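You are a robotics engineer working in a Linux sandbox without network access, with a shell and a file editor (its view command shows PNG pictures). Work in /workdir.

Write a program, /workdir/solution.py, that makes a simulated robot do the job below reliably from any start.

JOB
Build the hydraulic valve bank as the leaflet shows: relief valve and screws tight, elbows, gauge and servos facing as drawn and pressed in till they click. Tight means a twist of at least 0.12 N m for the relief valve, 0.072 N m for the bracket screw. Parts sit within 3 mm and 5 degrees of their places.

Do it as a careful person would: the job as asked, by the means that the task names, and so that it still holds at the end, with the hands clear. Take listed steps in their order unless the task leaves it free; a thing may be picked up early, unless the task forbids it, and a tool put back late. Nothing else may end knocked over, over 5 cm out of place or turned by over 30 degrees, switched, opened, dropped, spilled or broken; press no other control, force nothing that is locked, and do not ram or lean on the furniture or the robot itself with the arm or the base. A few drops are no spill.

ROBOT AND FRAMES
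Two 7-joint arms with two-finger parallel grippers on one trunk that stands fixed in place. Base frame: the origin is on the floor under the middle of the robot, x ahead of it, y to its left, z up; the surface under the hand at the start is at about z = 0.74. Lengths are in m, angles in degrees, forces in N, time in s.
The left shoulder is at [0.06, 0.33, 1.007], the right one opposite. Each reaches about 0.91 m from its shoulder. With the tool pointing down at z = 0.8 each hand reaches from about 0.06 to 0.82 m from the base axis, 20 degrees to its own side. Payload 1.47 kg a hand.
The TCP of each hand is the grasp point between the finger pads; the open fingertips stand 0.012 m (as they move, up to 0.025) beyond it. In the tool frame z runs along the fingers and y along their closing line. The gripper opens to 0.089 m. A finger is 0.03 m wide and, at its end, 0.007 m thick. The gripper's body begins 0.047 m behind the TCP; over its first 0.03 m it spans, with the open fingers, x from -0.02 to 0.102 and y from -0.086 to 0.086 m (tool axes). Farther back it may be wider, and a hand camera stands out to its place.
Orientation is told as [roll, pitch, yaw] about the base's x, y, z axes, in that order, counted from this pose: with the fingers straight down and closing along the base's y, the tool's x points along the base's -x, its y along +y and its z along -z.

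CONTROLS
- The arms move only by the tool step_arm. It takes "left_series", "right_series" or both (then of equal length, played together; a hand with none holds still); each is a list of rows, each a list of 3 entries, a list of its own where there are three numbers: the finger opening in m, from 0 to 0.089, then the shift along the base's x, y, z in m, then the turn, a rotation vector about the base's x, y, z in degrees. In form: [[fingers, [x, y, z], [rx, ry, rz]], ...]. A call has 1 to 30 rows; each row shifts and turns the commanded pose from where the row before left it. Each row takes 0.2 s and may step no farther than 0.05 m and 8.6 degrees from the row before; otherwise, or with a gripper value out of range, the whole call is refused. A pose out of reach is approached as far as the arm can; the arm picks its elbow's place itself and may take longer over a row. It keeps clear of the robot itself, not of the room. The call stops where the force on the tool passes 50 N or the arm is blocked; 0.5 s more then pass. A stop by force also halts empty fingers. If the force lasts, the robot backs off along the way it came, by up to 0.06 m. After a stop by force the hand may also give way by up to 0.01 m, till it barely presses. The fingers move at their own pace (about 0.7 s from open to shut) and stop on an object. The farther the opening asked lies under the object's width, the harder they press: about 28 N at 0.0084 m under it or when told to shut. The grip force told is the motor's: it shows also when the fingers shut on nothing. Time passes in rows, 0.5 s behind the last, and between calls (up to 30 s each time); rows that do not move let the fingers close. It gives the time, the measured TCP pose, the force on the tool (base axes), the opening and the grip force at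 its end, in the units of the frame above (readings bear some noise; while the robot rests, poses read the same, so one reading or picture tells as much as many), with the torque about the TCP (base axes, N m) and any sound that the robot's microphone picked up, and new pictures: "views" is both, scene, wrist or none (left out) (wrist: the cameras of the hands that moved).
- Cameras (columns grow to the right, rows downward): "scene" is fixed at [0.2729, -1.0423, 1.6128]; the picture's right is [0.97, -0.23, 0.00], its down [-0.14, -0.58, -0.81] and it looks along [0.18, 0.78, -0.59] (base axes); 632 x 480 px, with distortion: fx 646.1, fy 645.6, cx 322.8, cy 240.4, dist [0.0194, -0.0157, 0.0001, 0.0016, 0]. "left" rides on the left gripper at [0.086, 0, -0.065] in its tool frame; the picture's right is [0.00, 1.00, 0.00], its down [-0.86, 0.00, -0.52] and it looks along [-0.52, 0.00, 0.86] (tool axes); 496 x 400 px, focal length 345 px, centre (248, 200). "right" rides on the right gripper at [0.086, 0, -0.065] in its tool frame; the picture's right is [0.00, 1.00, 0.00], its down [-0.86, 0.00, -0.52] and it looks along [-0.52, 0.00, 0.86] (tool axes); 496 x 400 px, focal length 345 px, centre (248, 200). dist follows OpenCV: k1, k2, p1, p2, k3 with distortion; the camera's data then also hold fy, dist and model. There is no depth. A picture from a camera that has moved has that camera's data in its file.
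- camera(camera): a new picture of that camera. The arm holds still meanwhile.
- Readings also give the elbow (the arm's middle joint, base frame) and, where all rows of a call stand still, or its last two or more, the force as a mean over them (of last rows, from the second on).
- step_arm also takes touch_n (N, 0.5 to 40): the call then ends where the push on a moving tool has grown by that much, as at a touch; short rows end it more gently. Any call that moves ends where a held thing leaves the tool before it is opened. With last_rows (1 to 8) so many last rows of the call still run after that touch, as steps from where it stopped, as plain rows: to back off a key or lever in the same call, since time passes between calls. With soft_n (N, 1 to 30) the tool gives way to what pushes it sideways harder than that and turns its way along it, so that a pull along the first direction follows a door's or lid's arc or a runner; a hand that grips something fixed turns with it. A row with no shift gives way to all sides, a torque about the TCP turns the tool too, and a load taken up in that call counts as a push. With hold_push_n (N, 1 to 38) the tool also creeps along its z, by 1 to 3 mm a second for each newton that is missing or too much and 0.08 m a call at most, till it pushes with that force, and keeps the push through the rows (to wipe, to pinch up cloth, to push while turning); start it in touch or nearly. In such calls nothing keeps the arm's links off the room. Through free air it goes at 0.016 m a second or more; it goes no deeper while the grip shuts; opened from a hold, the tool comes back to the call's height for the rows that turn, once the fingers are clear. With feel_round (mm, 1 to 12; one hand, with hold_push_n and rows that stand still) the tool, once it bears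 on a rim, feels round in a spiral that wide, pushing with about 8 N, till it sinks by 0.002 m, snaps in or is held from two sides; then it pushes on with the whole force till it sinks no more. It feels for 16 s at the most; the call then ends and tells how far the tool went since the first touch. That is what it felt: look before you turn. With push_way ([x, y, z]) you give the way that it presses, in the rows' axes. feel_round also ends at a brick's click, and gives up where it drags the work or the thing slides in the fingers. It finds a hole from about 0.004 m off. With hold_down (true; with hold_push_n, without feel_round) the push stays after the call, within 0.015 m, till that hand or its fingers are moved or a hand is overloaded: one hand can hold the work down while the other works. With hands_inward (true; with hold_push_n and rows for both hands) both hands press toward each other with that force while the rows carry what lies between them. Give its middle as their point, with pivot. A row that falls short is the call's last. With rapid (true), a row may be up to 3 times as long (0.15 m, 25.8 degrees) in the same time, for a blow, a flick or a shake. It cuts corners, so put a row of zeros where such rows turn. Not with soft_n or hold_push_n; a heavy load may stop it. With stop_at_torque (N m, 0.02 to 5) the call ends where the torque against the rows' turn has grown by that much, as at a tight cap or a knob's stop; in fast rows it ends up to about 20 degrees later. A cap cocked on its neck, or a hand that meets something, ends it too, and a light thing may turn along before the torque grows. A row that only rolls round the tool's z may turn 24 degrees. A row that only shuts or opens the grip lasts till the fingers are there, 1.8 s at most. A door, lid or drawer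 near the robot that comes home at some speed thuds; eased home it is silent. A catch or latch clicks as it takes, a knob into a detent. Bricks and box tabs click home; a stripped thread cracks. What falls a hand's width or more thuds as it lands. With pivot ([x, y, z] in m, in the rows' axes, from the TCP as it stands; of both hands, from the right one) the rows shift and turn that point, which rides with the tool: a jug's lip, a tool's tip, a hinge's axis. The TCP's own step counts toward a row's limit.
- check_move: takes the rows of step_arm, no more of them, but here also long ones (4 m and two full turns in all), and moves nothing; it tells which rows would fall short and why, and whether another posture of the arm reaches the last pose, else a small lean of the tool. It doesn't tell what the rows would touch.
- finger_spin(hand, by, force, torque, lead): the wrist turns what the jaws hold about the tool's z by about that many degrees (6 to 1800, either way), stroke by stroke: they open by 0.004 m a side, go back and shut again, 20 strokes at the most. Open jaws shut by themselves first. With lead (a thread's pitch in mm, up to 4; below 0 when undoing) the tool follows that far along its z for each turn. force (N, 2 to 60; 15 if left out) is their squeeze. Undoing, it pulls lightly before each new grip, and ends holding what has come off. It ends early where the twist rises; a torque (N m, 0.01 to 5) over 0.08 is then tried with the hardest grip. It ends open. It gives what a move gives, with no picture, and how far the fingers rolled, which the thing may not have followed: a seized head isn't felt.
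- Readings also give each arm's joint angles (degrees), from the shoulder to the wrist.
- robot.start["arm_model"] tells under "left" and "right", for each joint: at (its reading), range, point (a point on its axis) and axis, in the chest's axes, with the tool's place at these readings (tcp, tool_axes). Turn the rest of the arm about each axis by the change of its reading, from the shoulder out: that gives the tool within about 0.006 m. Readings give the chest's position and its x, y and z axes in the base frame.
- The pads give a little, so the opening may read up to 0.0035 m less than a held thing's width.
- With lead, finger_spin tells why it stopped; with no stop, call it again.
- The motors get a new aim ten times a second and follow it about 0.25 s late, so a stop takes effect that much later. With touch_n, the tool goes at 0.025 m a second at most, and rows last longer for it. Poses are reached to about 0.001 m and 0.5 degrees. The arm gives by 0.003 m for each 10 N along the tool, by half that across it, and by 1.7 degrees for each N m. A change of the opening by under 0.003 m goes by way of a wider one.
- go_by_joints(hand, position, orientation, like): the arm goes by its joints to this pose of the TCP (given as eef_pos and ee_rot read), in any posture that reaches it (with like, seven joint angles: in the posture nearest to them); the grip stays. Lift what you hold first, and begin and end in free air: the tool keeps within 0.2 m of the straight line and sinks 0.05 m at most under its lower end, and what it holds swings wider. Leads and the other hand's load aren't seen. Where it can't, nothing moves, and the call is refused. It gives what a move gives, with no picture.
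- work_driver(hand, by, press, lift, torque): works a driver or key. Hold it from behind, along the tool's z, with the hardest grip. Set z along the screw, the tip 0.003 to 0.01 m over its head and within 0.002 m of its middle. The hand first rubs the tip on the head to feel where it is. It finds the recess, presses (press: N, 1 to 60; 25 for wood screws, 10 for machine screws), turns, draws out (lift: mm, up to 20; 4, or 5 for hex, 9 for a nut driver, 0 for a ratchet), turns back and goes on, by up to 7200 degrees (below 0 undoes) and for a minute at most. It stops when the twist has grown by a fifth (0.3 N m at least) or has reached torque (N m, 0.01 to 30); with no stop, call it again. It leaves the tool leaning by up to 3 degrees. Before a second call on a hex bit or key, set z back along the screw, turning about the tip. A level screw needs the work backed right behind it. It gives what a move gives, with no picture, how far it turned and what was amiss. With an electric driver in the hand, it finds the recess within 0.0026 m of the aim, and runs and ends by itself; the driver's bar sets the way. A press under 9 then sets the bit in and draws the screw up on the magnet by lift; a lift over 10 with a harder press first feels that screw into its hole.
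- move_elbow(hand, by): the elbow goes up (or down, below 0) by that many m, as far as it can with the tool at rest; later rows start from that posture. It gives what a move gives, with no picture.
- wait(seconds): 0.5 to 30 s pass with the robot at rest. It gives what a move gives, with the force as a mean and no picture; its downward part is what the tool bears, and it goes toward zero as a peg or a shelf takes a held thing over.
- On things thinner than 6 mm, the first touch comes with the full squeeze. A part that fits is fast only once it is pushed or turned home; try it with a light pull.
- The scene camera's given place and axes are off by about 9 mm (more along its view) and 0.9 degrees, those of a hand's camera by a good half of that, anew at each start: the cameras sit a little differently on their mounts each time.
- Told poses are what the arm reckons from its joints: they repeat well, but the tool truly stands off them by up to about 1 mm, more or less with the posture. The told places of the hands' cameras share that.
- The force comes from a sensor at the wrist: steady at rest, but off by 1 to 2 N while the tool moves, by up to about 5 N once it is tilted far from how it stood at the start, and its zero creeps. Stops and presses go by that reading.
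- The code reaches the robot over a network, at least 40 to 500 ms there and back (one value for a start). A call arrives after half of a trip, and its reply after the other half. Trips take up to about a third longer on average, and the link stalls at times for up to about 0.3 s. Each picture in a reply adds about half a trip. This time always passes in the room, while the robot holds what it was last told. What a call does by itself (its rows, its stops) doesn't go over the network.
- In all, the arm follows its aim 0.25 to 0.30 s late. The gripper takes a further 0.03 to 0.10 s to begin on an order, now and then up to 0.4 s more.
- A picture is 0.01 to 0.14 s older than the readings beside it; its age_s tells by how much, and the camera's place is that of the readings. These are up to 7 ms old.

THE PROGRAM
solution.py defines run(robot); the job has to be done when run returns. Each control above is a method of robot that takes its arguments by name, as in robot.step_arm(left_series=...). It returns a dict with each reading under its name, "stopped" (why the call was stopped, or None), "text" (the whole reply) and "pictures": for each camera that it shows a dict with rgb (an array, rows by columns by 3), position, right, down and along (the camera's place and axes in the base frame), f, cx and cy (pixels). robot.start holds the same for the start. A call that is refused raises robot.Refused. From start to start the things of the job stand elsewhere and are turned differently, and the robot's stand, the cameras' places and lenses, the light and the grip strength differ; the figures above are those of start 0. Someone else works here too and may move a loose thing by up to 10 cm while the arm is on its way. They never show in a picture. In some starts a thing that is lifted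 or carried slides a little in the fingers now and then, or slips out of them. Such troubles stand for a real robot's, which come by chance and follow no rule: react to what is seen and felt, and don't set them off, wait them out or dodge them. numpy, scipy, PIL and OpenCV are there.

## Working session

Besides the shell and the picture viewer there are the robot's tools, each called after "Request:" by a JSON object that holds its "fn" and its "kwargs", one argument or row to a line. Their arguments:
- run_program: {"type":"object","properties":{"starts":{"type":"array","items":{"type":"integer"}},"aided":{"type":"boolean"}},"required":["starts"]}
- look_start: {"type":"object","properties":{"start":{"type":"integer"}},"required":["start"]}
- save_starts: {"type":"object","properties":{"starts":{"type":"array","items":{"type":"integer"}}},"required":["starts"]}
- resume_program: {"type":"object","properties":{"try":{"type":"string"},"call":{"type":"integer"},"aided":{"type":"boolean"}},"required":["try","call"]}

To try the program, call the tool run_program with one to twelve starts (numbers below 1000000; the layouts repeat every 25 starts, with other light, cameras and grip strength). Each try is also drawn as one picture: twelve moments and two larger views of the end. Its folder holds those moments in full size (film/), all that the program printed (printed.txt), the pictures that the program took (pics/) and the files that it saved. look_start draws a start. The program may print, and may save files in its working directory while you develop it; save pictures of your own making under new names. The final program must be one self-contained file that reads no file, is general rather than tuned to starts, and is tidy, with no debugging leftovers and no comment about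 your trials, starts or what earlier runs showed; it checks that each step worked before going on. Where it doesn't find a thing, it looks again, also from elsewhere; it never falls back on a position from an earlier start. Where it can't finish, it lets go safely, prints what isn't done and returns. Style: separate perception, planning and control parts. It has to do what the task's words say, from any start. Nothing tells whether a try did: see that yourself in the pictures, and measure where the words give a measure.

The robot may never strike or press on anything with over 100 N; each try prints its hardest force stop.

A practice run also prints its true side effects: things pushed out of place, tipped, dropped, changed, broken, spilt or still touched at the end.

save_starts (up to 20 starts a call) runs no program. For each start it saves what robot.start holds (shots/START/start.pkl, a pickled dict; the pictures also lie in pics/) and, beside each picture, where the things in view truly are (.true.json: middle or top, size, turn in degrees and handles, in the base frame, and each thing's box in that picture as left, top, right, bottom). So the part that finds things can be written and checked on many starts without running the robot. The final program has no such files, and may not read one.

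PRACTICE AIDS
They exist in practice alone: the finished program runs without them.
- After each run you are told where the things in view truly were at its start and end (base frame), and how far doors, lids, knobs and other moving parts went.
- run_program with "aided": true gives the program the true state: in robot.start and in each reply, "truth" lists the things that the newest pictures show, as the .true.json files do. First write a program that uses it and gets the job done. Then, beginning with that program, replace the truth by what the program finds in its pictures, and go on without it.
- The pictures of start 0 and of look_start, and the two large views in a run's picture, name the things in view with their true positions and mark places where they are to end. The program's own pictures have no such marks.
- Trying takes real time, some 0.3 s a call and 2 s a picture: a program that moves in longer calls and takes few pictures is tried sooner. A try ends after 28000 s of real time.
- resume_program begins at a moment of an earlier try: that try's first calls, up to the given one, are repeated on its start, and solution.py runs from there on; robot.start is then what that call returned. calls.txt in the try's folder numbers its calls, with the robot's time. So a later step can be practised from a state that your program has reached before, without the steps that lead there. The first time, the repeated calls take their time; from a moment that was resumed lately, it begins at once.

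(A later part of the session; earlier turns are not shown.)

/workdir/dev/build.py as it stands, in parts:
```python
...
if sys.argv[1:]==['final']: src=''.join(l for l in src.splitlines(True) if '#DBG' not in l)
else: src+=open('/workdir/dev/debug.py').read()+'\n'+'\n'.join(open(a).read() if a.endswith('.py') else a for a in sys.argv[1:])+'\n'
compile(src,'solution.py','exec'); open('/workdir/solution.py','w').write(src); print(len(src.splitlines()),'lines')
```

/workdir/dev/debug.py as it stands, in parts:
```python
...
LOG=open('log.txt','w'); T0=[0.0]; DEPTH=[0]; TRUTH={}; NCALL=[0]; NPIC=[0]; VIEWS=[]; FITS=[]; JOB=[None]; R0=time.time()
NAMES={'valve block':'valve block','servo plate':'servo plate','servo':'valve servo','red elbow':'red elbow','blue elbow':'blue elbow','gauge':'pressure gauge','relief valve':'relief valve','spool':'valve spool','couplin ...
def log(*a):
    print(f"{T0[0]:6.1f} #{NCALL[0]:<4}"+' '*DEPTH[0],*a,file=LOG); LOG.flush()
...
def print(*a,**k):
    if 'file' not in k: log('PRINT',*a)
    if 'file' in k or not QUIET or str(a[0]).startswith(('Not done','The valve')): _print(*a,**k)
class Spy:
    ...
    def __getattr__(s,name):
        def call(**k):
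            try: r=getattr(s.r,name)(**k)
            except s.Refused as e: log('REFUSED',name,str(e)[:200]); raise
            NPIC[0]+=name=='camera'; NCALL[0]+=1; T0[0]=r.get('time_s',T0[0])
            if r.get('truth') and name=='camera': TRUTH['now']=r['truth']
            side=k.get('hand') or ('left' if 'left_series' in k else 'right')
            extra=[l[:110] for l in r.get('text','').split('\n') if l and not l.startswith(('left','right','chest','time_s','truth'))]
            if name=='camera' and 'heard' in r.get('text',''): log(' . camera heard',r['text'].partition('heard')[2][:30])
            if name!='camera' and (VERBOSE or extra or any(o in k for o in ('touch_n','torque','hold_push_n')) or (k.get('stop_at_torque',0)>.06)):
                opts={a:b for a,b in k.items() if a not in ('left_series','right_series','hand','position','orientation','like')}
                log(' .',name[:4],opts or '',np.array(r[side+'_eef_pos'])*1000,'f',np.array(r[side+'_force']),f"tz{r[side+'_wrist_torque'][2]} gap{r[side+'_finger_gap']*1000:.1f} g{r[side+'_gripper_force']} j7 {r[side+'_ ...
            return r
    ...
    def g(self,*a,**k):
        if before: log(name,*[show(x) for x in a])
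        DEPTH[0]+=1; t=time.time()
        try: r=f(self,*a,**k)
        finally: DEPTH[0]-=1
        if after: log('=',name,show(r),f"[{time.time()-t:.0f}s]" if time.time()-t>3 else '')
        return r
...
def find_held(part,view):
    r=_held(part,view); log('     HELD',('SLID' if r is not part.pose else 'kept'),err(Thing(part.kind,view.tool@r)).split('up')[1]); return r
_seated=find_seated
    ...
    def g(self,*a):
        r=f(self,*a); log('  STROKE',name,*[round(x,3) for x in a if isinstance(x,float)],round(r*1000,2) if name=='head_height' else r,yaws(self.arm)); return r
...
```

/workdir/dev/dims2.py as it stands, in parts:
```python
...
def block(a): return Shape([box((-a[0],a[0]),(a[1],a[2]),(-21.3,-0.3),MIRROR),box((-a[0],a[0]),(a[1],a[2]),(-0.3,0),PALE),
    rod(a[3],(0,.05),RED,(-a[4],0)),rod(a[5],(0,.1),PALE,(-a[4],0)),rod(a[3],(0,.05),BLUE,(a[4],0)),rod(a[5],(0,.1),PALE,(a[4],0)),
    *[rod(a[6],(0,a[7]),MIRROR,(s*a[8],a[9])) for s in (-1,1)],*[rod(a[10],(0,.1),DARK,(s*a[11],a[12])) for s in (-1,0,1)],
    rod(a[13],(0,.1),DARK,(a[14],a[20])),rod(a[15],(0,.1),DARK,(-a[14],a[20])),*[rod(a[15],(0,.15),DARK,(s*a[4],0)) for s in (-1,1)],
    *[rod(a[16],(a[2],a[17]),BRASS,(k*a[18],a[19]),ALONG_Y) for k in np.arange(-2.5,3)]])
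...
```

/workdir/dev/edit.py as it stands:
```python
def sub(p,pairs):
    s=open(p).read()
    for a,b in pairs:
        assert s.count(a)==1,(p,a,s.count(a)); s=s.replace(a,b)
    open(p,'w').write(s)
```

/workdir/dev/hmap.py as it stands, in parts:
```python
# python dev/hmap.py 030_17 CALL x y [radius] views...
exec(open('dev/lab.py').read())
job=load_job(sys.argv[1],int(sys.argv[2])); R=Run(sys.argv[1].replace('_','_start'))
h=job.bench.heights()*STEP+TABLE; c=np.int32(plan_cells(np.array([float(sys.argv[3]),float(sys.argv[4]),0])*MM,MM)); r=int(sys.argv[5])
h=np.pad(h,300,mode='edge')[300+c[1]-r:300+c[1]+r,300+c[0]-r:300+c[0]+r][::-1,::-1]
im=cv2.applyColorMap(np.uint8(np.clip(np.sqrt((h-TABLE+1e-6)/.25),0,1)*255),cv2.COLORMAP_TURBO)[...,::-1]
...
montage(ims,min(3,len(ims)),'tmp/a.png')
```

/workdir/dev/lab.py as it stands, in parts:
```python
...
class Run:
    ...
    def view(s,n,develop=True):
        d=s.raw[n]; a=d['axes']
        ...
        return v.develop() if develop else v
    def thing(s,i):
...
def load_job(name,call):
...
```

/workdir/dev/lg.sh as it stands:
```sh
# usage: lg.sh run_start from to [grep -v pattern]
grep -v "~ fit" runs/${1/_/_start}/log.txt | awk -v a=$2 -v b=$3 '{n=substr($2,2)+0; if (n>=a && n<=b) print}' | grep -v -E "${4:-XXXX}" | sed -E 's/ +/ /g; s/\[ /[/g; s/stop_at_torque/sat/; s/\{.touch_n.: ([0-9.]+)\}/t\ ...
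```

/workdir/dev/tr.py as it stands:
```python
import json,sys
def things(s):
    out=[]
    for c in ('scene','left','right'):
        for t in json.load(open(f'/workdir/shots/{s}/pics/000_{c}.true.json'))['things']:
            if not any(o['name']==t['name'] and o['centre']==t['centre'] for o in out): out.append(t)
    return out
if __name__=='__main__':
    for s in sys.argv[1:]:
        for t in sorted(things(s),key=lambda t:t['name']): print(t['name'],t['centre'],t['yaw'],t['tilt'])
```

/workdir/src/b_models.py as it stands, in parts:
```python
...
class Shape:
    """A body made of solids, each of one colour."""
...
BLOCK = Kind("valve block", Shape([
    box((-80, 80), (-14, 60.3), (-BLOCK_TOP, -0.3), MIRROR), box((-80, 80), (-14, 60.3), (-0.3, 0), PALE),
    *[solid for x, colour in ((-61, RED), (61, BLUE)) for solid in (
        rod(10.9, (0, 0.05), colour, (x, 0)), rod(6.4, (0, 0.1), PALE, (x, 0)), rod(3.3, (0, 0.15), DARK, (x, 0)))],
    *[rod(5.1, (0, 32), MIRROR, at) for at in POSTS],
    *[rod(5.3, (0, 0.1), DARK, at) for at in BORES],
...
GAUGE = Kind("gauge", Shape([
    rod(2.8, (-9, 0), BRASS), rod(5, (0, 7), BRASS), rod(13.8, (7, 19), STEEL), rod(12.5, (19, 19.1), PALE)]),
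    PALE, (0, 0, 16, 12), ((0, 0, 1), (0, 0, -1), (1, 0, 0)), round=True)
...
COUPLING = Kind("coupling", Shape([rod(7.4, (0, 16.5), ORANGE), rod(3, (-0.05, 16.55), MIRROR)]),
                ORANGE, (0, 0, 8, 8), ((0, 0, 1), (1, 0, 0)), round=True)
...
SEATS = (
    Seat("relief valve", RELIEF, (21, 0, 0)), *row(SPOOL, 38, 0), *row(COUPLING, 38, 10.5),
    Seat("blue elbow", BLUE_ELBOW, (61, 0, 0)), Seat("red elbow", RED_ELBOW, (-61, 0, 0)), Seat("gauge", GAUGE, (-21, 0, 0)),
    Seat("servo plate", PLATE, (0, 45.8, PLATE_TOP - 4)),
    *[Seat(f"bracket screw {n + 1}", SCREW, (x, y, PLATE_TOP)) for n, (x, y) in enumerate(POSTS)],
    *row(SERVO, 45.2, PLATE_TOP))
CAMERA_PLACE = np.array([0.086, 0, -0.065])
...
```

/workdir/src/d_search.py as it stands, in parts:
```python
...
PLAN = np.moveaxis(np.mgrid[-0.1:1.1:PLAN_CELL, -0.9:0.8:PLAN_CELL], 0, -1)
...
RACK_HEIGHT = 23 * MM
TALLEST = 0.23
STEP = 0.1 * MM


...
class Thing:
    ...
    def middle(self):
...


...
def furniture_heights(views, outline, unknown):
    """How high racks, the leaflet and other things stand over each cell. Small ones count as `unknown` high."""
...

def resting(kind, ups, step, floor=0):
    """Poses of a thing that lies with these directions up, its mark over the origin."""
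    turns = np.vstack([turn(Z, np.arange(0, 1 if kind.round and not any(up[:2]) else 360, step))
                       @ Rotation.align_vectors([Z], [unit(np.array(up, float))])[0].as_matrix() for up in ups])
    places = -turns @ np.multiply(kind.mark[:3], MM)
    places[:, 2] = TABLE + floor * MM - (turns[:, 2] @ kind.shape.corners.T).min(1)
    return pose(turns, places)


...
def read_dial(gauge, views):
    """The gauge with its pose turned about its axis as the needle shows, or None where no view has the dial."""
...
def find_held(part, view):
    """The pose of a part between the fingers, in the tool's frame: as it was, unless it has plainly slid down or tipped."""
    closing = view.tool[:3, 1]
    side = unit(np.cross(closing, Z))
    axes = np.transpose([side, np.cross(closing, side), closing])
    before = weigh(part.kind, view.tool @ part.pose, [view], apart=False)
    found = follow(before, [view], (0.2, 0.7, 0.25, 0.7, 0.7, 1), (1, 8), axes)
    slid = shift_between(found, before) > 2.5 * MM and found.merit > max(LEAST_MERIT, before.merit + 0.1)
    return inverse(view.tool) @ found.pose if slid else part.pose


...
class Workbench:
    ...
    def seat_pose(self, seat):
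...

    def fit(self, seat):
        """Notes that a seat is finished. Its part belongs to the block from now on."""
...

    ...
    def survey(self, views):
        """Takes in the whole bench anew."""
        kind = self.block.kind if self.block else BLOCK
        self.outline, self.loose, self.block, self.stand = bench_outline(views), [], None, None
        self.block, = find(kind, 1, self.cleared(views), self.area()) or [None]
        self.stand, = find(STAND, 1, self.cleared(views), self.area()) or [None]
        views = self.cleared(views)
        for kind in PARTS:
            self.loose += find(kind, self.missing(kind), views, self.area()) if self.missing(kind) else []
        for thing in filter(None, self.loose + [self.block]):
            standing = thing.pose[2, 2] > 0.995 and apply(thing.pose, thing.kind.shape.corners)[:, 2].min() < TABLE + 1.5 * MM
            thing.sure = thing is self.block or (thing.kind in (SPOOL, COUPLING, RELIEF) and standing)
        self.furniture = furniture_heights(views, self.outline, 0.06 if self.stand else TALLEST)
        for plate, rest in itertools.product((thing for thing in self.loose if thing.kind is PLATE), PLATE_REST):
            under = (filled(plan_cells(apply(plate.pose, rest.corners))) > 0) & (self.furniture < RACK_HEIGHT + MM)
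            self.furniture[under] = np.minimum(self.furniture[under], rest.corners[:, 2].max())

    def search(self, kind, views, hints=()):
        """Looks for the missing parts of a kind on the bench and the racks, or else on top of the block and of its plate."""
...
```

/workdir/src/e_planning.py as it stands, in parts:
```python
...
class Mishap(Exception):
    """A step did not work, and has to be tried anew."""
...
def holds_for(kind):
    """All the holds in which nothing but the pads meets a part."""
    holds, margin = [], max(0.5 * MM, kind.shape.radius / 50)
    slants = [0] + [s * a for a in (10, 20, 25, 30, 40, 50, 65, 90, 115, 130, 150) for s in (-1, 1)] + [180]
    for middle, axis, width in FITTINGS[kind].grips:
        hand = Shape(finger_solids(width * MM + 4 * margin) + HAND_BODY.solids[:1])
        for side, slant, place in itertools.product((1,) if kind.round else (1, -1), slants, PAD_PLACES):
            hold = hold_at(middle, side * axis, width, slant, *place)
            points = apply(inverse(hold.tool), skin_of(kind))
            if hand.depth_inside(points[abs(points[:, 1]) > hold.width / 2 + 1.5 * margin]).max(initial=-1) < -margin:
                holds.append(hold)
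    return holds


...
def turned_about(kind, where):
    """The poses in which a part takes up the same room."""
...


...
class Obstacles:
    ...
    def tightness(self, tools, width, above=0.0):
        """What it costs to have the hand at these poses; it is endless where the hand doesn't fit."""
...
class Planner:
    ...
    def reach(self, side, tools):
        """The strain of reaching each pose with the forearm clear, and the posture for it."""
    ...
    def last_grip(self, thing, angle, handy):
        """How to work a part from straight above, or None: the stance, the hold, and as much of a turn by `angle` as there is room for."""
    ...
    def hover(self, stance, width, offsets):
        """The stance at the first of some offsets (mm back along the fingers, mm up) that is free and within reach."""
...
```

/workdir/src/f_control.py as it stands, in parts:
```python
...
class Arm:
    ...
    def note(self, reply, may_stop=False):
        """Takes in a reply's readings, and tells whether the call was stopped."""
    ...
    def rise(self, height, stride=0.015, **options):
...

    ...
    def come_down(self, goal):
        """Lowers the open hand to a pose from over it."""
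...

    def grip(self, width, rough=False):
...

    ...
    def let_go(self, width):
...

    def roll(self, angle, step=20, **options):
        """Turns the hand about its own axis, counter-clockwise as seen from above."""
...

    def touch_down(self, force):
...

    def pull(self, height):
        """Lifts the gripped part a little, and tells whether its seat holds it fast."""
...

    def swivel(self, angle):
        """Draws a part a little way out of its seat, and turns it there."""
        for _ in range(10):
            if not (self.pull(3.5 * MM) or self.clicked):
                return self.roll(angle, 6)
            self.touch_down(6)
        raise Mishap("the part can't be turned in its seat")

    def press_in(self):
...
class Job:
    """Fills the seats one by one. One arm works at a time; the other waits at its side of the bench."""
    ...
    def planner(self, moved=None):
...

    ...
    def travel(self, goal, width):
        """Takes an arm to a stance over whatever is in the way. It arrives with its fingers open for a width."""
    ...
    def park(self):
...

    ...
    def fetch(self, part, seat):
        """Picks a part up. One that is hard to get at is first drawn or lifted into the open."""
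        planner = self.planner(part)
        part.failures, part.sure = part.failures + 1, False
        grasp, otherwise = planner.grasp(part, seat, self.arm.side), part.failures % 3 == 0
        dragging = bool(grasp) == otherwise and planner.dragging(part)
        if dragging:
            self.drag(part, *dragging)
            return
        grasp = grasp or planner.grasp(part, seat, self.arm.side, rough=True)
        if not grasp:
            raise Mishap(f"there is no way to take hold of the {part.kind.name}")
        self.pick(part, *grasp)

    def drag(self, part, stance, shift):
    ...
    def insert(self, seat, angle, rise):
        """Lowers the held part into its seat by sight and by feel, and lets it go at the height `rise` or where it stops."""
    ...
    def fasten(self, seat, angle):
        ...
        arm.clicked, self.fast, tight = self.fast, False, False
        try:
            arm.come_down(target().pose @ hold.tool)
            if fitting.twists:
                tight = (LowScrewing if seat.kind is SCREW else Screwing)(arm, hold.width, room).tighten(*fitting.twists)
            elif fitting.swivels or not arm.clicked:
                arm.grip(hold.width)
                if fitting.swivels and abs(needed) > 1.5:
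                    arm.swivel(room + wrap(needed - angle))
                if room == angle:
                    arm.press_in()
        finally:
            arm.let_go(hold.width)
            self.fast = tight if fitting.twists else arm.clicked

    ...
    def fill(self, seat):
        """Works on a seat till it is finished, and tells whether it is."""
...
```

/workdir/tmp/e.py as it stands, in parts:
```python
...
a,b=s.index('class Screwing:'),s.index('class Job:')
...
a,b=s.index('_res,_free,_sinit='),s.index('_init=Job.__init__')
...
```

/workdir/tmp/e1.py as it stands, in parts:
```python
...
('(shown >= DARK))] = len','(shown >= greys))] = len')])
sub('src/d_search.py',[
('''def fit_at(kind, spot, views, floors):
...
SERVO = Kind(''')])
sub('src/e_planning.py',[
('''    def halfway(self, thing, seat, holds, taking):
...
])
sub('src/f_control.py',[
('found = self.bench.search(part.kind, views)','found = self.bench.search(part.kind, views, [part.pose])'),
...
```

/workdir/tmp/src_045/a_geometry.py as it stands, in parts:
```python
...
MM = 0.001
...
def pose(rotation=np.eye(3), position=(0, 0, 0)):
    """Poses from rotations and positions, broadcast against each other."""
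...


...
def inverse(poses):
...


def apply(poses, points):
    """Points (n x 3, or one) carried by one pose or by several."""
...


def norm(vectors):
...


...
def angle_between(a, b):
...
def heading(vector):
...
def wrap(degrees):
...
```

```bash
cd /workdir; cat > tmp/t3.py <<'E'
exec(open('dev/lab.py').read())
import re
for d in sorted(glob.glob('runs/04[56]_start*')):
    L=open(d+'/log.txt').read().split('\n'); R=None; on=False; out=[]
    for l in L:
        if re.search(r'#\d+\s+insert gauge',l): on=True
        elif re.search(r'#\d+\s+check ',l): on=False
        m=re.search(r'~ follow (\d+) \(v(\d+)\) gauge.*yaw(\S+) up.*tyaw(\S+)',l)
        if m and on:
            R=R or Run(os.path.basename(d)); t=R.thing(int(m[1])); v=R.view(int(m[2])); g=read_dial(t,[v])
            out.append(f"{wrap(float(m[3])-float(m[4])):.1f}>"+('-' if g is None else f"{wrap(heading(g.pose[:3,0])-float(m[4])):.1f}"))
    if out: print(d[5:],round(angle_between(v.eye-t.middle,t.pose[:3,2])),*out[:6])
E
python tmp/t3.py
```

```text
045_start18 24 -0.5>-0.3 0.4>0.9 0.4>0.4
045_start20 27 0.1>0.8 0.2>0.7 0.1>0.4
045_start21 26 0.4>0.5 0.6>0.6 0.6>0.3
045_start25 25 0.0>-0.3 0.0>-0.2 0.0>-0.3
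045_start26 58 -0.6>-2.2 -0.1>-0.2 -0.1>-0.2
045_start33 23 -0.1>0.8 0.4>0.8 0.4>0.6
045_start42 16 -0.2>-0.5 0.3>-0.3 0.3>0.1
045_start44 57 0.9>-0.1 0.3>-1.0 0.8>-0.7
045_start48 57 -1.0>-1.6 -1.0>-1.5 -0.5>-0.6
046_start50 22 5.1>0.2 5.1>0.2 4.6>-0.3
046_start54 19 0.4>-0.4 0.4>-0.5 -0.1>-1.1
046_start56 37 2.6>-0.4 2.5>0.6 2.4>0.4
046_start62 58 0.2>0.1 0.2>-38.7 0.2>-38.3
046_start65 21 -0.5>-0.7 0.1>-0.0 -0.4>-0.6
046_start67 20 0.6>0.4 0.1>-0.4 0.6>0.0
046_start69 22 -1.1>-0.1 -0.7>0.1 -0.7>0.3
046_start72 56 -0.8>-1.2 -0.3>-0.8 -0.3>-3.7
046_start73 65 0.3>- -0.1>- 0.0>-
```

```bash
cd /workdir; W=175 bash dev/lg.sh 046_74 248 262 "moved|park|travel|follow|off" | head -14; cat > tmp/t1.py <<'E'
exec(open('dev/lab.py').read())
job=load_job('046_74',249); b=job.bench
for part in [t for t in job.bench.loose if t.kind is COUPLING]:
    print(part.pose)
    pl=job.planner(part); holds=holds_for(COUPLING); places=turned_about(COUPLING,part.pose)
    tools=(places[:,None]@np.array([h.tool for h in holds])).reshape(-1,4,4)
    sl=angle_between(tools[:,:3,2],-Z); tools=tools[sl<67]
    ti=pl.obstacles.tightness(tools,holds[0].width); r=pl.reach('left',tools)[0]
    print(len(tools),np.isfinite(ti).sum(),np.isfinite(r).sum(),np.isfinite(ti+r).sum())
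E
python tmp/t1.py; python dev/hmap.py 046_74 249 760 121 200; cp tmp/a.png tmp/b.png; grep "travel\|~ fit" runs/046_start74/log.txt | awk '{n=substr($2,2)+0; if (n>=249 && n<=262) print}' | cut -c1-120 | head -4
```

```text
 440.9 #248 check coupling 2
 440.9 #249 ~ seated 82 (v249) coupling m0.88 [658.7 -41.8 771.4] yaw-99.3 up[0 0 100] e[-0.3 0.2 -0.3] tyaw-106.0 tilt0
 440.9 #249 = find_placed 0.2441 
 440.9 #249 fill coupling 3
 440.9 #249 fetch coupling m0.72 [810.2 120.6 739.9] yaw-2.9 up[0 0 100] e[0.2 -0.4 0.1] tyaw47.0 tilt0 coupling 3
 440.9 #249 = grasp None 
 440.9 #249 = dragging None 
 440.9 #249 = grasp None 
 440.9 #249 PRINT coupling 3: there is no way to take hold of the coupling
 440.9 #249 examine coupling m0.72 [810.2 120.6 739.9] yaw-2.9 up[0 0 100] e[0.2 -0.4 0.1] tyaw47.0 tilt0
 450.3 #254 = search (coupling m0.89 [810. 121.8 740. ] yaw-1.9 up[0 0 100] e[-0. 0.7 0.3] tyaw47.0 tilt0) 
 450.3 #254 fetch coupling m0.89 [810. 121.8 740. ] yaw-1.9 up[0 0 100] e[-0. 0.7 0.3] tyaw47.0 tilt0 coupling 3
 450.3 #254 = grasp None 
 450.3 #254 = dragging None 
[[ 1.    0.05 -0.    0.81]
 [-0.05  1.   -0.    0.12]
 [ 0.    0.    1.    0.74]
 [ 0.    0.    0.    1.  ]]
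7200 2 1943 0
 440.9 #249    travel right [768.6  48.5 831.9] tilt56 q[  19   58    8   68   76   25 -102] 0.06
 446.6 #252    travel right [775.5 100.6 859.2] tilt31 q[31 69  0 39  0 41  1] 0.06
 450.3 #254     ~ fit 83 (v254, v252) coupling m0.89 [810.  121.8 740. ] yaw-1.9 up[  0   0 100] e[-0.   0.7  0.3] tyaw4
 450.3 #254    travel right [737.9  80.2 832. ] tilt56 q[ 33  56  -1  86   3 -18  -1] 0.06
```

View /workdir/tmp/b.png

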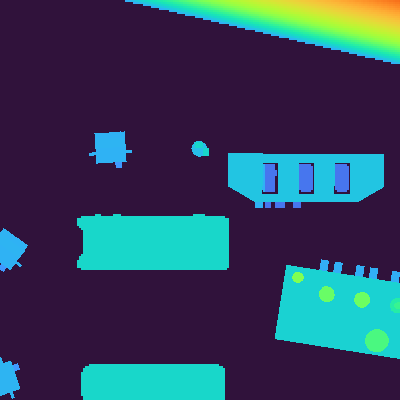

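```bash
cd /workdir; cat > tmp/t1.py <<'E'
exec(open('dev/lab.py').read())
for d in sorted(glob.glob('runs/04[56]_start*')):
    name=os.path.basename(d).replace('_start','_'); job=load_job(name,110); b=job.bench
    n,lab,st,c=cv2.connectedComponentsWithStats(np.uint8(b.furniture>0)); out=[]
    for i in range(1,n):
        if st[i,4]<500:
            p=PLAN[int(c[i,1]),int(c[i,0])]; t=min(b.loose+[b.block],key=lambda t:norm(t.middle[:2]-p))
            out.append(f"{st[i,4]*4}mm2 h{b.furniture[lab==i].max()*1000:.0f} {t.kind.name[:8]}@{norm(t.middle[:2]-p)*1000:.0f}")
    print(name,'stand' if b.stand else '-','; '.join(out))
E
python tmp/t1.py
```

```text
045_18 stand 928mm2 h60 servo@104; 124mm2 h23 blue elb@7; 524mm2 h23 blue elb@39; 476mm2 h5 servo pl@5; 484mm2 h23 servo pl@32; 412mm2 h60 bracket @536; 120mm2 h23 red elbo@19; 72mm2 h23 red elbo@14
045_20 stand 100mm2 h60 servo@220; 388mm2 h5 servo pl@2; 436mm2 h23 servo pl@35; 404mm2 h23 servo pl@39; 1860mm2 h60 bracket @523; 356mm2 h60 bracket @582; 588mm2 h60 gauge@394; 384mm2 h60 gauge@413; 40mm2 h23 gauge@412
045_21 stand 320mm2 h60 servo@100; 36mm2 h23 blue elb@8; 36mm2 h23 valve bl@59; 212mm2 h23 red elbo@47; 48mm2 h23 red elbo@72; 48mm2 h23 servo pl@52; 36mm2 h23 red elbo@136; 516mm2 h23 servo pl@34; 460mm2 h5 servo pl@2; 492mm2 h23 servo pl@38; 324mm2 h60 servo@205; 1600mm2 h60 red elbo@438; 1040mm2 h60 red elbo@496; 156mm2 h23 red elbo@466; 400mm2 h60 gauge@403; 268mm2 h60 gauge@428; 88mm2 h23 red elbo@481; 36mm2 h23 gauge@419; 452mm2 h60 red elbo@528; 500mm2 h60 gauge@424; 284mm2 h60 gauge@404; 660mm2 h60 gauge@389
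045_22 stand 36mm2 h23 valve bl@43; 620mm2 h23 bracket @42; 460mm2 h23 servo pl@37; 452mm2 h5 servo pl@1; 484mm2 h23 servo pl@34; 1908mm2 h60 bracket @564; 376mm2 h60 coupling@196; 1796mm2 h60 coupling@458; 1452mm2 h60 bracket @535; 728mm2 h60 coupling@419; 364mm2 h23 bracket @512; 220mm2 h60 coupling@441; 1724mm2 h28 bracket @703; 240mm2 h60 coupling@551
045_25 stand 420mm2 h60 servo@212; 388mm2 h60 bracket @635; 36mm2 h23 bracket @423; 1276mm2 h60 bracket @515; 196mm2 h23 bracket @491; 480mm2 h60 bracket @464; 60mm2 h60 bracket @556
045_26 stand 60mm2 h23 servo pl@55; 472mm2 h23 servo pl@36; 436mm2 h5 servo pl@3; 48mm2 h23 servo pl@56; 480mm2 h23 servo pl@37; 1992mm2 h60 red elbo@489; 384mm2 h60 red elbo@538; 36mm2 h23 red elbo@407; 36mm2 h23 red elbo@418; 1676mm2 h60 red elbo@448; 612mm2 h60 red elbo@458; 608mm2 h60 red elbo@460
045_33 stand 388mm2 h23 red elbo@85; 36mm2 h23 red elbo@73; 48mm2 h23 red elbo@69; 468mm2 h23 servo pl@38; 460mm2 h5 servo pl@3; 440mm2 h23 servo pl@34; 1960mm2 h60 bracket @530; 212mm2 h60 servo@190; 1748mm2 h60 blue elb@437; 1296mm2 h60 blue elb@548; 420mm2 h60 blue elb@514; 496mm2 h60 blue elb@432; 588mm2 h60 blue elb@412; 48mm2 h23 blue elb@453; 108mm2 h23 blue elb@446; 72mm2 h23 blue elb@426; 476mm2 h60 blue elb@534
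045_42 stand 100mm2 h60 blue elb@557; 36mm2 h23 valve bl@40; 48mm2 h23 blue elb@47; 172mm2 h23 blue elb@46; 72mm2 h23 blue elb@59; 508mm2 h23 servo pl@35; 472mm2 h5 servo pl@2; 532mm2 h23 servo pl@39; 824mm2 h60 coupling@146; 1576mm2 h60 gauge@424; 940mm2 h60 gauge@404; 1088mm2 h60 blue elb@537; 164mm2 h23 gauge@475; 48mm2 h23 gauge@451; 120mm2 h23 gauge@387; 36mm2 h23 gauge@400; 1796mm2 h37 gauge@396; 228mm2 h60 gauge@379; 200mm2 h60 gauge@378
045_44 stand 536mm2 h60 spool@257; 120mm2 h23 blue elb@136; 36mm2 h23 blue elb@147; 436mm2 h23 blue elb@174; 1712mm2 h60 blue elb@652
045_48 stand 764mm2 h60 servo@154; 60mm2 h23 servo pl@53; 384mm2 h5 servo pl@30; 64mm2 h5 servo pl@38; 36mm2 h5 servo pl@45; 68mm2 h23 servo pl@48; 420mm2 h23 servo pl@35; 400mm2 h5 servo pl@2; 424mm2 h23 servo pl@38; 48mm2 h23 coupling@4; 60mm2 h23 gauge@380; 36mm2 h23 gauge@349
046_50 stand 120mm2 h60 servo@180; 36mm2 h23 bracket @122; 456mm2 h14 servo pl@38; 492mm2 h5 servo pl@3; 488mm2 h14 servo pl@34; 64mm2 h23 servo@21; 548mm2 h60 servo@213; 620mm2 h60 bracket @638; 1256mm2 h60 bracket @513; 196mm2 h60 bracket @489; 564mm2 h60 bracket @465; 36mm2 h23 bracket @486
046_54 stand 516mm2 h60 coupling@176; 900mm2 h14 servo pl@27; 480mm2 h14 servo pl@38; 484mm2 h5 servo pl@2; 460mm2 h14 servo pl@34; 1604mm2 h60 blue elb@658
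046_56 stand 772mm2 h60 servo@171; 48mm2 h14 servo pl@53; 36mm2 h23 bracket @171; 116mm2 h23 bracket @155; 36mm2 h23 bracket @158; 36mm2 h5 servo pl@33; 56mm2 h5 servo pl@30; 436mm2 h14 servo pl@35; 36mm2 h5 servo pl@34; 420mm2 h5 servo pl@1; 36mm2 h5 servo pl@45; 456mm2 h14 servo pl@37; 36mm2 h23 red elbo@10; 1032mm2 h60 bracket @628; 392mm2 h60 red elbo@422
046_62 stand 56mm2 h23 bracket @145; 428mm2 h14 servo pl@38; 436mm2 h5 servo pl@2; 472mm2 h14 servo pl@35; 144mm2 h23 servo@16
046_65 stand 184mm2 h60 coupling@206; 484mm2 h14 servo pl@36; 432mm2 h5 servo pl@2; 972mm2 h23 red elbo@102; 448mm2 h14 servo pl@37; 84mm2 h23 bracket @71; 604mm2 h60 coupling@259; 424mm2 h60 blue elb@676; 1868mm2 h60 red elbo@466; 1360mm2 h60 red elbo@551; 588mm2 h60 bracket @451; 100mm2 h60 red elbo@507; 144mm2 h60 red elbo@465
046_67 stand 100mm2 h60 blue elb@549; 344mm2 h60 servo@154; 192mm2 h23 blue elb@99; 48mm2 h23 blue elb@73; 124mm2 h23 blue elb@60; 140mm2 h23 blue elb@46; 452mm2 h23 blue elb@40; 36mm2 h14 servo pl@56; 480mm2 h14 servo pl@36; 484mm2 h5 servo pl@1; 536mm2 h14 servo pl@36; 956mm2 h60 coupling@143; 1672mm2 h60 gauge@419; 1044mm2 h60 blue elb@526; 536mm2 h60 gauge@406; 512mm2 h60 gauge@395; 36mm2 h23 gauge@475; 272mm2 h60 gauge@379; 244mm2 h60 gauge@379
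046_69 stand 548mm2 h60 spool@258; 968mm2 h14 servo pl@28; 36mm2 h23 blue elb@147; 476mm2 h14 servo pl@37; 324mm2 h23 blue elb@178; 472mm2 h5 servo pl@1; 500mm2 h14 servo pl@36; 160mm2 h60 blue elb@665; 284mm2 h60 blue elb@689
046_72 stand 1012mm2 h23 bracket @58; 432mm2 h14 servo pl@37; 412mm2 h5 servo pl@1; 432mm2 h14 servo pl@36; 80mm2 h23 bracket @81; 36mm2 h23 bracket @75; 1948mm2 h60 bracket @564; 324mm2 h60 coupling@195; 1700mm2 h60 coupling@455; 1216mm2 h60 bracket @532; 312mm2 h23 bracket @506; 484mm2 h60 coupling@417; 352mm2 h60 coupling@441; 108mm2 h23 coupling@433; 408mm2 h60 coupling@548
046_73 stand 788mm2 h60 servo@158; 692mm2 h14 servo pl@27; 504mm2 h14 servo pl@36; 36mm2 h14 servo pl@55; 480mm2 h5 servo pl@1; 528mm2 h14 servo pl@37; 36mm2 h23 coupling@3; 84mm2 h23 coupling@240
046_74 stand 36mm2 h23 red elbo@11; 184mm2 h60 servo@192; 48mm2 h5 servo pl@28; 60mm2 h5 servo pl@38; 36mm2 h5 servo pl@47; 48mm2 h14 servo pl@54; 420mm2 h5 servo pl@36; 428mm2 h5 servo pl@1; 440mm2 h14 servo pl@38; 1224mm2 h23 bracket @110; 96mm2 h23 coupling@5; 1760mm2 h60 bracket @327
```

```bash
cd /workdir; cat > tmp/e2.py <<'E'
import sys; sys.path.insert(0,'dev')
from edit import sub
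sub('src/d_search.py',[
('''    return inverse(view.tool) @ found.pose if slid else part.pose
''','''    found = found if slid else before
    if part.kind is GAUGE and angle_between(view.eye - found.middle, found.pose[:3, 2]) < DIAL_VIEW:
        read = read_dial(found, [view])
        found = read if read and angle_between(read.pose[:3, 0], found.pose[:3, 0]) < 15 else found
    return inverse(view.tool) @ found.pose
'''),
('has plainly slid down or tipped."""','has plainly slid down, tipped or turned."""'),
('TALLEST = 0.23\n','TALLEST = 0.23\nDIAL_VIEW = 45  # up to this slant the gauge\'s needle shows well between the fingers\n'),
('''def resting(kind''','''def without_fringes(heights, things):
    """The furniture without the specks that are only the blurred edges of small parts."""
    _, patches, sizes, _ = cv2.connectedComponentsWithStats(np.uint8(heights > 0))
    near = np.any([norm(PLAN - thing.middle[:2]) < thing.kind.shape.radius + 4 * MM for thing in things], 0)
    return heights * ~(near & (sizes[patches, cv2.CC_STAT_AREA] < 33))


def resting(kind'''),
('self.furniture = furniture_heights(views, self.outline, 0.06 if self.stand else TALLEST)','self.furniture = without_fringes(furniture_heights(views, self.outline, 0.06 if self.stand else TALLEST), self.loose)'),
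])
sub('src/e_planning.py',[
('''                holds.append(hold)
    return holds
''','''                hold.cost += 2 * (kind is GAUGE and angle_between(apply(hold.tool, CAMERA_PLACE), Z) > DIAL_VIEW - 5)
                holds.append(hold)
    return holds
''')])
sub('src/f_control.py',[
('''        if not grasp:
            raise Mishap(f"there is no way to take hold''','''        if not grasp:
            if part.failures > 2:
                self.bench.loose.remove(part)
            raise Mishap(f"there is no way to take hold'''),
])
sub('dev/debug.py',[("('SLID' if r is not part.pose else 'kept')","('SLID' if norm(r[:3,3]-part.pose[:3,3])>1e-5 else 'kept')")])
E
python tmp/e2.py; cat dev/exp_screw.py; cat > dev/exp_pop.py <<'E'
VERBOSE=False
def tell(arm,what,name):
    arm.robot.camera(camera=arm.side)
    log('EXP',what,'push',arm.push,arm.stopped[:40],'clicked',arm.clicked,[(x['name'],x['yaw'],x['centre'],x['tilt']) for x in TRUTH['now'] if x['name'] in (name,'valve block')])
def build(self):
    for self.arm in self.arms.values(): self.park()
    self.survey()
    for seat in (SEATS[9],SEATS[7]):
        name=NAMES[seat.kind.name]
        self.fill(seat)
        self.bench.fitted.remove(seat); k=self.bench.block.kind; self.bench.block.kind=replace(BLOCK,shape=Shape(k.shape.solids[:-len(seat.kind.shape.solids)]))
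        t=Thing(seat.kind,self.bench.seat_pose(seat)); pl=self.planner()
        stance,hold,room=pl.last_grip(t,15,self.arm.side)
        self.travel(pl.hover(stance,hold.width,((0,45),(0,35))),hold.width); arm=self.arm
        arm.come_down(stance.tool); arm.grip(hold.width); arm.clicked=True; tell(arm,'gripped',name)
        for h in (2,4,7):
            arm.rise(h*MM,MM); tell(arm,f'pull {h}',name); arm.touch_down(6)
            if not arm.clicked: arm.touch_down(14)
        for f in (10,20):
            arm.touch_down(f); 
            r=arm.robot.step_arm(**{arm.side+'_series':[[0,[0,0,0],[0,0,1.5]]]*8},hold_push_n=f); arm.note(r,True); log('EXP torque',r[arm.side+'_wrist_torque'])
            tell(arm,f'twist {f}',name)
            r=arm.robot.step_arm(**{arm.side+'_series':[[0,[0,0,0],[0,0,-1.5]]]*8},hold_push_n=f); arm.note(r,True); log('EXP torque',r[arm.side+'_wrist_torque'])
            tell(arm,f'back {f}',name); arm.rise(2*MM)
        for h in (5,8,12):
            arm.touch_down(14)
            arm.rise(h*MM,0.05); tell(arm,f'jerk {h}',name); arm.touch_down(6)
        arm.touch_down(14); arm.let_go(hold.width); self.bench.fit(seat); self.bench.block.sure=False
Job.build=build
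E
python dev/build.py dev/exp_pop.py
```

```text
def next_seat(bench):
    return [s for s in SEATS if s.kind in (RELIEF,PLATE,SCREW) and s not in bench.fitted][0]
def _build(self):
    for self.arm in self.arms.values(): self.park()
    self.survey()
    while len(self.bench.fitted)<4 and self.fill(next_seat(self.bench)): pass
Job.build=_build
MOST_STEPS=14
2349 lines
```

Request:
{"fn": "run_program", "kwargs": {
  "starts": [1,2],
  "aided": true
}}

```text
start 1: the program ran to its end; ended at 395 s after 257 calls; force stops 0; side effects: none; picture: runs/047_start1/film.png
truly, at the start (base frame, m): valve block middle [0.601, -0.065, 0.767], turned -89.0 degrees; valve spool middle [0.613, 0.074, 0.756], turned -48.0 degrees; shaft coupling middle [0.737, 0.139, 0.748], turned -124.0 degrees; valve spool middle [0.588, 0.269, 0.756], turned 43.0 degrees; shaft coupling middle [0.718, 0.098, 0.748], turned -119.0 degrees; valve spool middle [0.654, 0.289, 0.756], turned 118.0 degrees; shaft coupling middle [0.799, 0.044, 0.748], turned 81.0 degrees; servo plate middle [0.715, -0.041, 0.754], turned -66.0 degrees; valve servo middle [0.501, -0.063, 0.747], turned -166.0 degrees; valve servo middle [0.492, 0.04, 0.747], turned -50.0 degrees; valve servo middle [0.625, 0.322, 0.747], turned -86.0 degrees; red elbow middle [0.623, -0.395, 0.746], turned 10.0 degrees; blue elbow middle [0.471, -0.15, 0.746], turned 80.0 degrees; pressure gauge middle [0.509, -0.334, 0.754], turned 115.0 degrees; relief valve middle [0.649, -0.28, 0.754], turned -83.0 degrees; bracket screw middle [0.513, -0.433, 0.748], turned -116.0 degrees
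truly, at the end (base frame, m): valve block middle [0.596, -0.061, 0.767], turned -84.0 degrees; valve spool middle [0.613, 0.074, 0.756], turned -48.0 degrees; shaft coupling middle [0.737, 0.139, 0.748], turned -124.0 degrees; valve spool middle [0.588, 0.269, 0.756], turned 43.0 degrees; shaft coupling middle [0.718, 0.098, 0.748], turned -119.0 degrees; valve spool middle [0.654, 0.289, 0.756], turned 118.0 degrees; shaft coupling middle [0.799, 0.044, 0.748], turned 81.0 degrees; servo plate middle [0.715, -0.041, 0.754], turned -66.0 degrees; valve servo middle [0.501, -0.063, 0.747], turned -166.0 degrees; valve servo middle [0.492, 0.04, 0.747], turned -50.0 degrees; valve servo middle [0.625, 0.322, 0.747], turned -86.0 degrees; red elbow middle [0.623, -0.395, 0.746], turned 10.0 degrees; blue elbow middle [0.569, -0.125, 0.766], turned -90.0 degrees; pressure gauge middle [0.565, -0.043, 0.766], turned -79.0 degrees; relief valve middle [0.649, -0.28, 0.754], turned -83.0 degrees; bracket screw middle [0.513, -0.433, 0.748], turned -116.0 degrees
Not done: relief valve, spool 1, spool 2, spool 3, coupling 1, coupling 2, coupling 3, red elbow, servo plate, bracket screw 1, bracket screw 2, servo 1, servo 2, servo 3

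start 2: the program ran to its end; ended at 457 s after 280 calls; force stops 0; side effects: none; picture: runs/047_start2/film.png
truly, at the start (base frame, m): valve block middle [0.55, -0.067, 0.767], turned -112.0 degrees; valve spool middle [0.662, 0.279, 0.756], turned 44.0 degrees; shaft coupling middle [0.726, 0.232, 0.748], turned 123.0 degrees; valve spool middle [0.664, 0.06, 0.756], turned -101.0 degrees; shaft coupling middle [0.539, 0.317, 0.748], turned -32.0 degrees; valve spool middle [0.667, 0.182, 0.756], turned 133.0 degrees; shaft coupling middle [0.549, 0.204, 0.748], turned -43.0 degrees; servo plate middle [0.692, -0.07, 0.754], turned -108.0 degrees; valve servo middle [0.731, 0.168, 0.747], turned -161.0 degrees; valve servo middle [0.539, 0.134, 0.747], turned -47.0 degrees; valve servo middle [0.427, -0.063, 0.747], turned 81.0 degrees; red elbow middle [0.508, -0.372, 0.746], turned -147.0 degrees; blue elbow middle [0.546, -0.366, 0.746], turned -141.0 degrees; pressure gauge middle [0.407, -0.384, 0.754], turned 116.0 degrees; relief valve middle [0.515, -0.326, 0.754], turned -17.0 degrees; bracket screw middle [0.607, 0.066, 0.748], turned 4.0 degrees
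truly, at the end (base frame, m): valve block middle [0.55, -0.065, 0.767], turned -112.0 degrees; servo plate middle [0.692, -0.07, 0.754], turned -108.0 degrees; valve servo middle [0.427, -0.063, 0.747], turned 81.0 degrees; red elbow middle [0.508, -0.372, 0.746], turned -147.0 degrees; blue elbow middle [0.497, -0.109, 0.766], turned -113.0 degrees; pressure gauge middle [0.531, -0.035, 0.767], turned -114.0 degrees; relief valve middle [0.515, -0.326, 0.754], turned -17.0 degrees; bracket screw middle [0.454, -0.38, 0.748], turned -150.0 degrees; quick coupler middle [0.471, -0.624, 0.756], turned -100.0 degrees; lifting magnet middle [0.47, -0.725, 0.762], turned -90.0 degrees; breaker attachment middle [0.597, -0.696, 0.756], turned -35.0 degrees; cross screwdriver middle [0.654, -0.319, 0.841], turned -107.0 degrees
Not done: relief valve, spool 1, spool 2, spool 3, coupling 1, coupling 2, coupling 3, red elbow, servo plate, bracket screw 1, bracket screw 2, servo 1, servo 2, servo 3
```

```bash
cd /workdir; for s in 1 2; do echo == $s; awk '/EXP gripped/{on=1} /fill /{on=0} on' runs/047_start$s/log.txt | grep -E "EXP|heard" | sed -E 's/ +/ /g; s/^ ?[0-9.]+ #[0-9]+ //; s/pressure gauge|blue elbow/P/; s/valve block/B/; s/\. step.*(heard: [a-z, ]+).*/\1/; s/[(),'"'"']//g; s/stopped in row.*clicked/STOP clicked/' | cut -c1-130; done
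```

```text
== 1
EXP gripped push -0.1 clicked True [B -89.0 [0.601 -0.066 0.767] 0 P -90.0 [0.572 -0.045 0.766] 0]
EXP pull 2 push -4.2 clicked True [B -89.0 [0.6 -0.066 0.767] 0 P -90.0 [0.571 -0.045 0.766] 0]
EXP pull 4 push -6.1 clicked True [B -88.0 [0.6 -0.065 0.768] 1 P -89.0 [0.571 -0.045 0.768] 1]
EXP pull 7 push -6.4 clicked True [B -88.0 [0.6 -0.065 0.771] 2 P -89.0 [0.571 -0.045 0.771] 2]
EXP torque [-0.07 0.16 -0.04]
EXP twist 10 push 9.6 clicked True [B -89.0 [0.602 -0.065 0.767] 0 P -77.0 [0.572 -0.044 0.766] 0]
EXP torque [-0.07 0.1 0.05]
EXP back 10 push 9.5 clicked True [B -89.0 [0.602 -0.065 0.767] 0 P -88.0 [0.573 -0.044 0.766] 0]
EXP torque [-0.16 0.21 -0.04]
EXP twist 20 push 19.8 clicked True [B -88.0 [0.602 -0.064 0.767] 0 P -77.0 [0.573 -0.044 0.766] 0]
EXP torque [-0.09 0.18 0.03]
EXP back 20 push 20.0 clicked True [B -89.0 [0.602 -0.064 0.767] 0 P -85.0 [0.573 -0.044 0.766] 0]
EXP jerk 5 push -6.2 clicked True [B -88.0 [0.6 -0.065 0.768] 1 P -85.0 [0.571 -0.045 0.767] 1]
heard: pop
EXP jerk 8 push -0.8 clicked False [B -90.0 [0.6 -0.065 0.767] 0 P -85.0 [0.572 -0.045 0.774] 1]
heard: snap
heard: pop
EXP jerk 12 push -0.5 clicked False [B -90.0 [0.6 -0.066 0.767] 0 P -85.0 [0.572 -0.045 0.778] 2]
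heard: snap
EXP gripped push 0.1 clicked True [B -90.0 [0.601 -0.066 0.767] 0 P -91.0 [0.567 -0.127 0.766] 0]
heard: pop
EXP pull 2 push -0.4 clicked False [B -90.0 [0.6 -0.066 0.767] 0 P -91.0 [0.567 -0.127 0.768] 0]
heard: snap
heard: pop
EXP pull 4 push -0.1 clicked False [B -90.0 [0.6 -0.066 0.767] 0 P -91.0 [0.567 -0.127 0.77] 0]
heard: snap
heard: pop
EXP pull 7 push -0.2 clicked False [B -90.0 [0.6 -0.066 0.767] 0 P -91.0 [0.567 -0.127 0.773] 0]
heard: snap
EXP torque [0.08 0.1 -0.42]
EXP twist 10 push 9.5 clicked True [B -86.0 [0.598 -0.064 0.767] 0 P -82.0 [0.569 -0.127 0.766] 0]
EXP torque [-0.02 0.06 0.42]
EXP back 10 push 11.0 clicked True [B -91.0 [0.604 -0.065 0.767] 0 P -87.0 [0.569 -0.126 0.766] 0]
heard: pop
heard: snap
EXP torque [-0.09 0.21 -0.53]
EXP twist 20 push 20.0 clicked True [B -84.0 [0.595 -0.061 0.767] 0 P -83.0 [0.569 -0.125 0.766] 0]
EXP torque [-0.08 0.19 0.18]
EXP back 20 push 19.6 clicked True [B -84.0 [0.595 -0.061 0.767] 0 P -90.0 [0.569 -0.125 0.766] 0]
heard: pop
EXP jerk 5 push -0.3 clicked False [B -84.0 [0.595 -0.061 0.767] 0 P -90.0 [0.569 -0.125 0.771] 0]
heard: snap
heard: pop
EXP jerk 8 push 0.0 clicked False [B -84.0 [0.596 -0.061 0.767] 0 P -90.0 [0.569 -0.125 0.774] 0]
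EXP jerk 12 push -0.2 clicked False [B -84.0 [0.596 -0.061 0.767] 0 P -90.0 [0.569 -0.125 0.778] 0]
heard: snap
heard: pop
== 2
EXP gripped push 2.2 clicked True [B -112.0 [0.55 -0.068 0.767] 0 P -113.0 [0.531 -0.038 0.766] 0]
EXP pull 2 push -1.8 clicked True [B -112.0 [0.55 -0.068 0.767] 0 P -113.0 [0.531 -0.038 0.766] 0]
EXP pull 4 push -6.0 clicked True [B -112.0 [0.549 -0.068 0.768] 2 P -113.0 [0.531 -0.038 0.768] 2]
EXP pull 7 push -6.0 clicked True [B -111.0 [0.549 -0.068 0.77] 5 P -113.0 [0.53 -0.038 0.771] 5]
EXP torque [-0.1 0.11 -0.03]
EXP twist 10 push 10.9 clicked True [B -112.0 [0.55 -0.067 0.767] 0 P -101.0 [0.531 -0.037 0.766] 0]
EXP torque [-0.13 0.09 0.06]
EXP back 10 push 10.5 clicked True [B -112.0 [0.55 -0.067 0.767] 0 P -113.0 [0.531 -0.037 0.766] 0]
EXP torque [-0.1 0.15 -0.04]
EXP twist 20 push 19.1 clicked True [B -112.0 [0.55 -0.067 0.767] 0 P -104.0 [0.532 -0.037 0.766] 0]
EXP torque [-0.19 0.23 0.06]
EXP back 20 push 20.5 clicked True [B -112.0 [0.55 -0.067 0.767] 0 P -115.0 [0.532 -0.037 0.766] 0]
heard: pop
EXP jerk 5 push 0.4 clicked False [B -113.0 [0.55 -0.067 0.767] 0 P -115.0 [0.532 -0.036 0.772] 0]
heard: snap
heard: pop
EXP jerk 8 push -0.1 clicked False [B -113.0 [0.55 -0.067 0.767] 0 P -115.0 [0.532 -0.036 0.774] 0]
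heard: snap
heard: pop
EXP jerk 12 push 0.1 clicked False [B -113.0 [0.549 -0.067 0.767] 0 P -115.0 [0.532 -0.037 0.777] 0]
EXP gripped push 0.3 clicked True [B -113.0 [0.549 -0.068 0.767] 0 P -112.0 [0.494 -0.111 0.766] 0]
EXP pull 2 push 0.2 clicked True [B -113.0 [0.549 -0.068 0.767] 0 P -112.0 [0.495 -0.111 0.768] 0]
heard: snap
heard: pop
EXP pull 4 push 0.0 clicked False [B -113.0 [0.549 -0.068 0.767] 0 P -112.0 [0.495 -0.111 0.77] 0]
heard: snap
heard: pop
EXP pull 7 push 0.2 clicked False [B -113.0 [0.549 -0.068 0.767] 0 P -112.0 [0.494 -0.111 0.773] 0]
heard: snap
EXP torque [-0.05 0.09 -0.4]
EXP twist 10 push 10.9 clicked True [B -109.0 [0.547 -0.063 0.767] 0 P -104.0 [0.496 -0.111 0.766] 0]
EXP torque [-0.06 0.02 0.43]
EXP back 10 push 9.3 clicked True [B -114.0 [0.551 -0.067 0.767] 0 P -110.0 [0.496 -0.11 0.766] 0]
heard: pop
heard: snap
EXP torque [-0.07 0.19 -0.49]
EXP twist 20 push 18.5 clicked True [B -111.0 [0.549 -0.065 0.767] 0 P -109.0 [0.496 -0.11 0.766] 0]
EXP torque [-0.14 0.06 0.42]
EXP back 20 push 18.0 clicked True [B -112.0 [0.549 -0.065 0.767] 0 P -110.0 [0.496 -0.109 0.766] 0]
heard: pop
EXP jerk 5 push -0.2 clicked False [B -112.0 [0.549 -0.065 0.767] 0 P -114.0 [0.496 -0.109 0.77] 0]
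heard: snap
heard: pop
EXP jerk 8 push 0.2 clicked False [B -112.0 [0.549 -0.065 0.767] 0 P -113.0 [0.496 -0.109 0.773] 0]
heard: snap
heard: pop
EXP jerk 12 push 0.1 clicked False [B -112.0 [0.549 -0.065 0.767] 0 P -113.0 [0.496 -0.109 0.778] 0]
heard: snap
```

```bash
cd /workdir; cat > tmp/e3.py <<'E'
import sys; sys.path.insert(0,'dev')
from edit import sub
sub('src/d_search.py',[
('''    found = found if slid else before
    if part.kind is GAUGE and angle_between(view.eye - found.middle, found.pose[:3, 2]) < DIAL_VIEW:
        read = read_dial(found, [view])
        found = read if read and angle_between(read.pose[:3, 0], found.pose[:3, 0]) < 15 else found
    return inverse(view.tool) @ found.pose
''','''    return inverse(view.tool) @ found.pose if slid else part.pose
'''),
('has plainly slid down, tipped or turned."""','has plainly slid down or tipped."""'),
('DIAL_VIEW = 45  # up to this slant the gauge\'s needle shows well between the fingers\n',''),
])
sub('src/e_planning.py',[('''                hold.cost += 2 * (kind is GAUGE and angle_between(apply(hold.tool, CAMERA_PLACE), Z) > DIAL_VIEW - 5)
''','')])
sub('src/f_control.py',[
('''    def swivel(self, angle):
        """Draws a part a little way out of its seat, and turns it there."""
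        for _ in range(10):
            if not (self.pull(3.5 * MM) or self.clicked):
                return self.roll(angle, 6)
            self.touch_down(6)
        raise Mishap("the part can't be turned in its seat")
''','''    def unseat(self):
        """Draws the gripped part a little way out of its seat."""
        for _ in range(6):
            if not (self.pull(3.5 * MM) or self.clicked):
                return
            self.touch_down(6)
        raise Mishap("the part does not come loose")
'''),
('''                    arm.swivel(room + wrap(needed - angle))
''','''                    if seat.kind is not GAUGE:  # only the gauge turns while it is home
                        arm.unseat()
                    arm.roll(room + wrap(needed - angle), 6)
'''),
])
E
python tmp/e3.py
W=175 bash dev/lg2.sh 046_73 850 1000 "seated" | head -30;  W=175 bash dev/lg.sh 046_73 868 885 "moved|park|travel|block|step" | head -20
```

```text
#851 = search (servo m0.82 [752 330 753] yaw-86 up[-2 -38 93] e[1 -1 0 ] tyaw-87 tilt28) 
#851 fetch servo m0.82 [752 330 753] yaw-86 up[-2 -38 93] e[1 -1 0 ] tyaw-87 tilt28 servo 3
#851 = grasp (left [767 330 787] tilt3 q[0 59 0 57 -1 61 5], hold w15 slant25 [-16 0 32]) 
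#857 = squaring 0 
#859 = seating (0, 0) 
#859 insert servo 3 0 0
#861 HELD SLID [0 1 100] e[0 0 3] tyaw0 tilt6
#900 PRINT servo 3: the servo 3 did not go in
#900 = seating (0, 0) 
#900 insert servo 3 0 0
#944 PRINT servo 3: the servo 3 did not go in
#944 lay_down servo 3
#944 = laying [626 140 754 ] up[1 0 100] [20s]
#950 examine servo m0.00 [626 140 754 ] yaw-0 up[1 0 100] e[-17 85 -53] tyaw0 tilt6
#955 = search (servo m0.73 [626 140 752] yaw1 up[0 -23 97] e[0 -0 -0] tyaw0 tilt18) 
#955 fetch servo m0.73 [626 140 752] yaw1 up[0 -23 97] e[0 -0 -0] tyaw0 tilt18 servo 3
#955 = grasp (left [625 147 781] tilt13 q[13 35 2 101 18 41 3], hold w29 slant0 [-0 0 29]) 
#962 = squaring 0 
#964 = seating (0, 0) 
#964 insert servo 3 0 0
#976 check servo 3
#977 fill servo 2
#977 examine servo m0.77 [812 201 747] yaw-44 up[-100 0 0] e[3 -2 0] tyaw-138 tilt90
#982 = search (servo m0.81 [810 201 748] yaw35 up[-100 0 1] e[1 -2 1] tyaw-138 tilt90) 
#982 fetch servo m0.81 [810 201 748] yaw35 up[-100 0 1] e[1 -2 1] tyaw-138 tilt90 servo 2
#982 = grasp (left [821 212 773] tilt25 q[16 71 -5 44 -21 54 70], hold w29 slant115 [-24 -0 15]) 
#989 = squaring 0 
#991 = seating None 
#991 lay_down servo 2
#991 = laying [550 132 753] up[-100 0 0] 
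```

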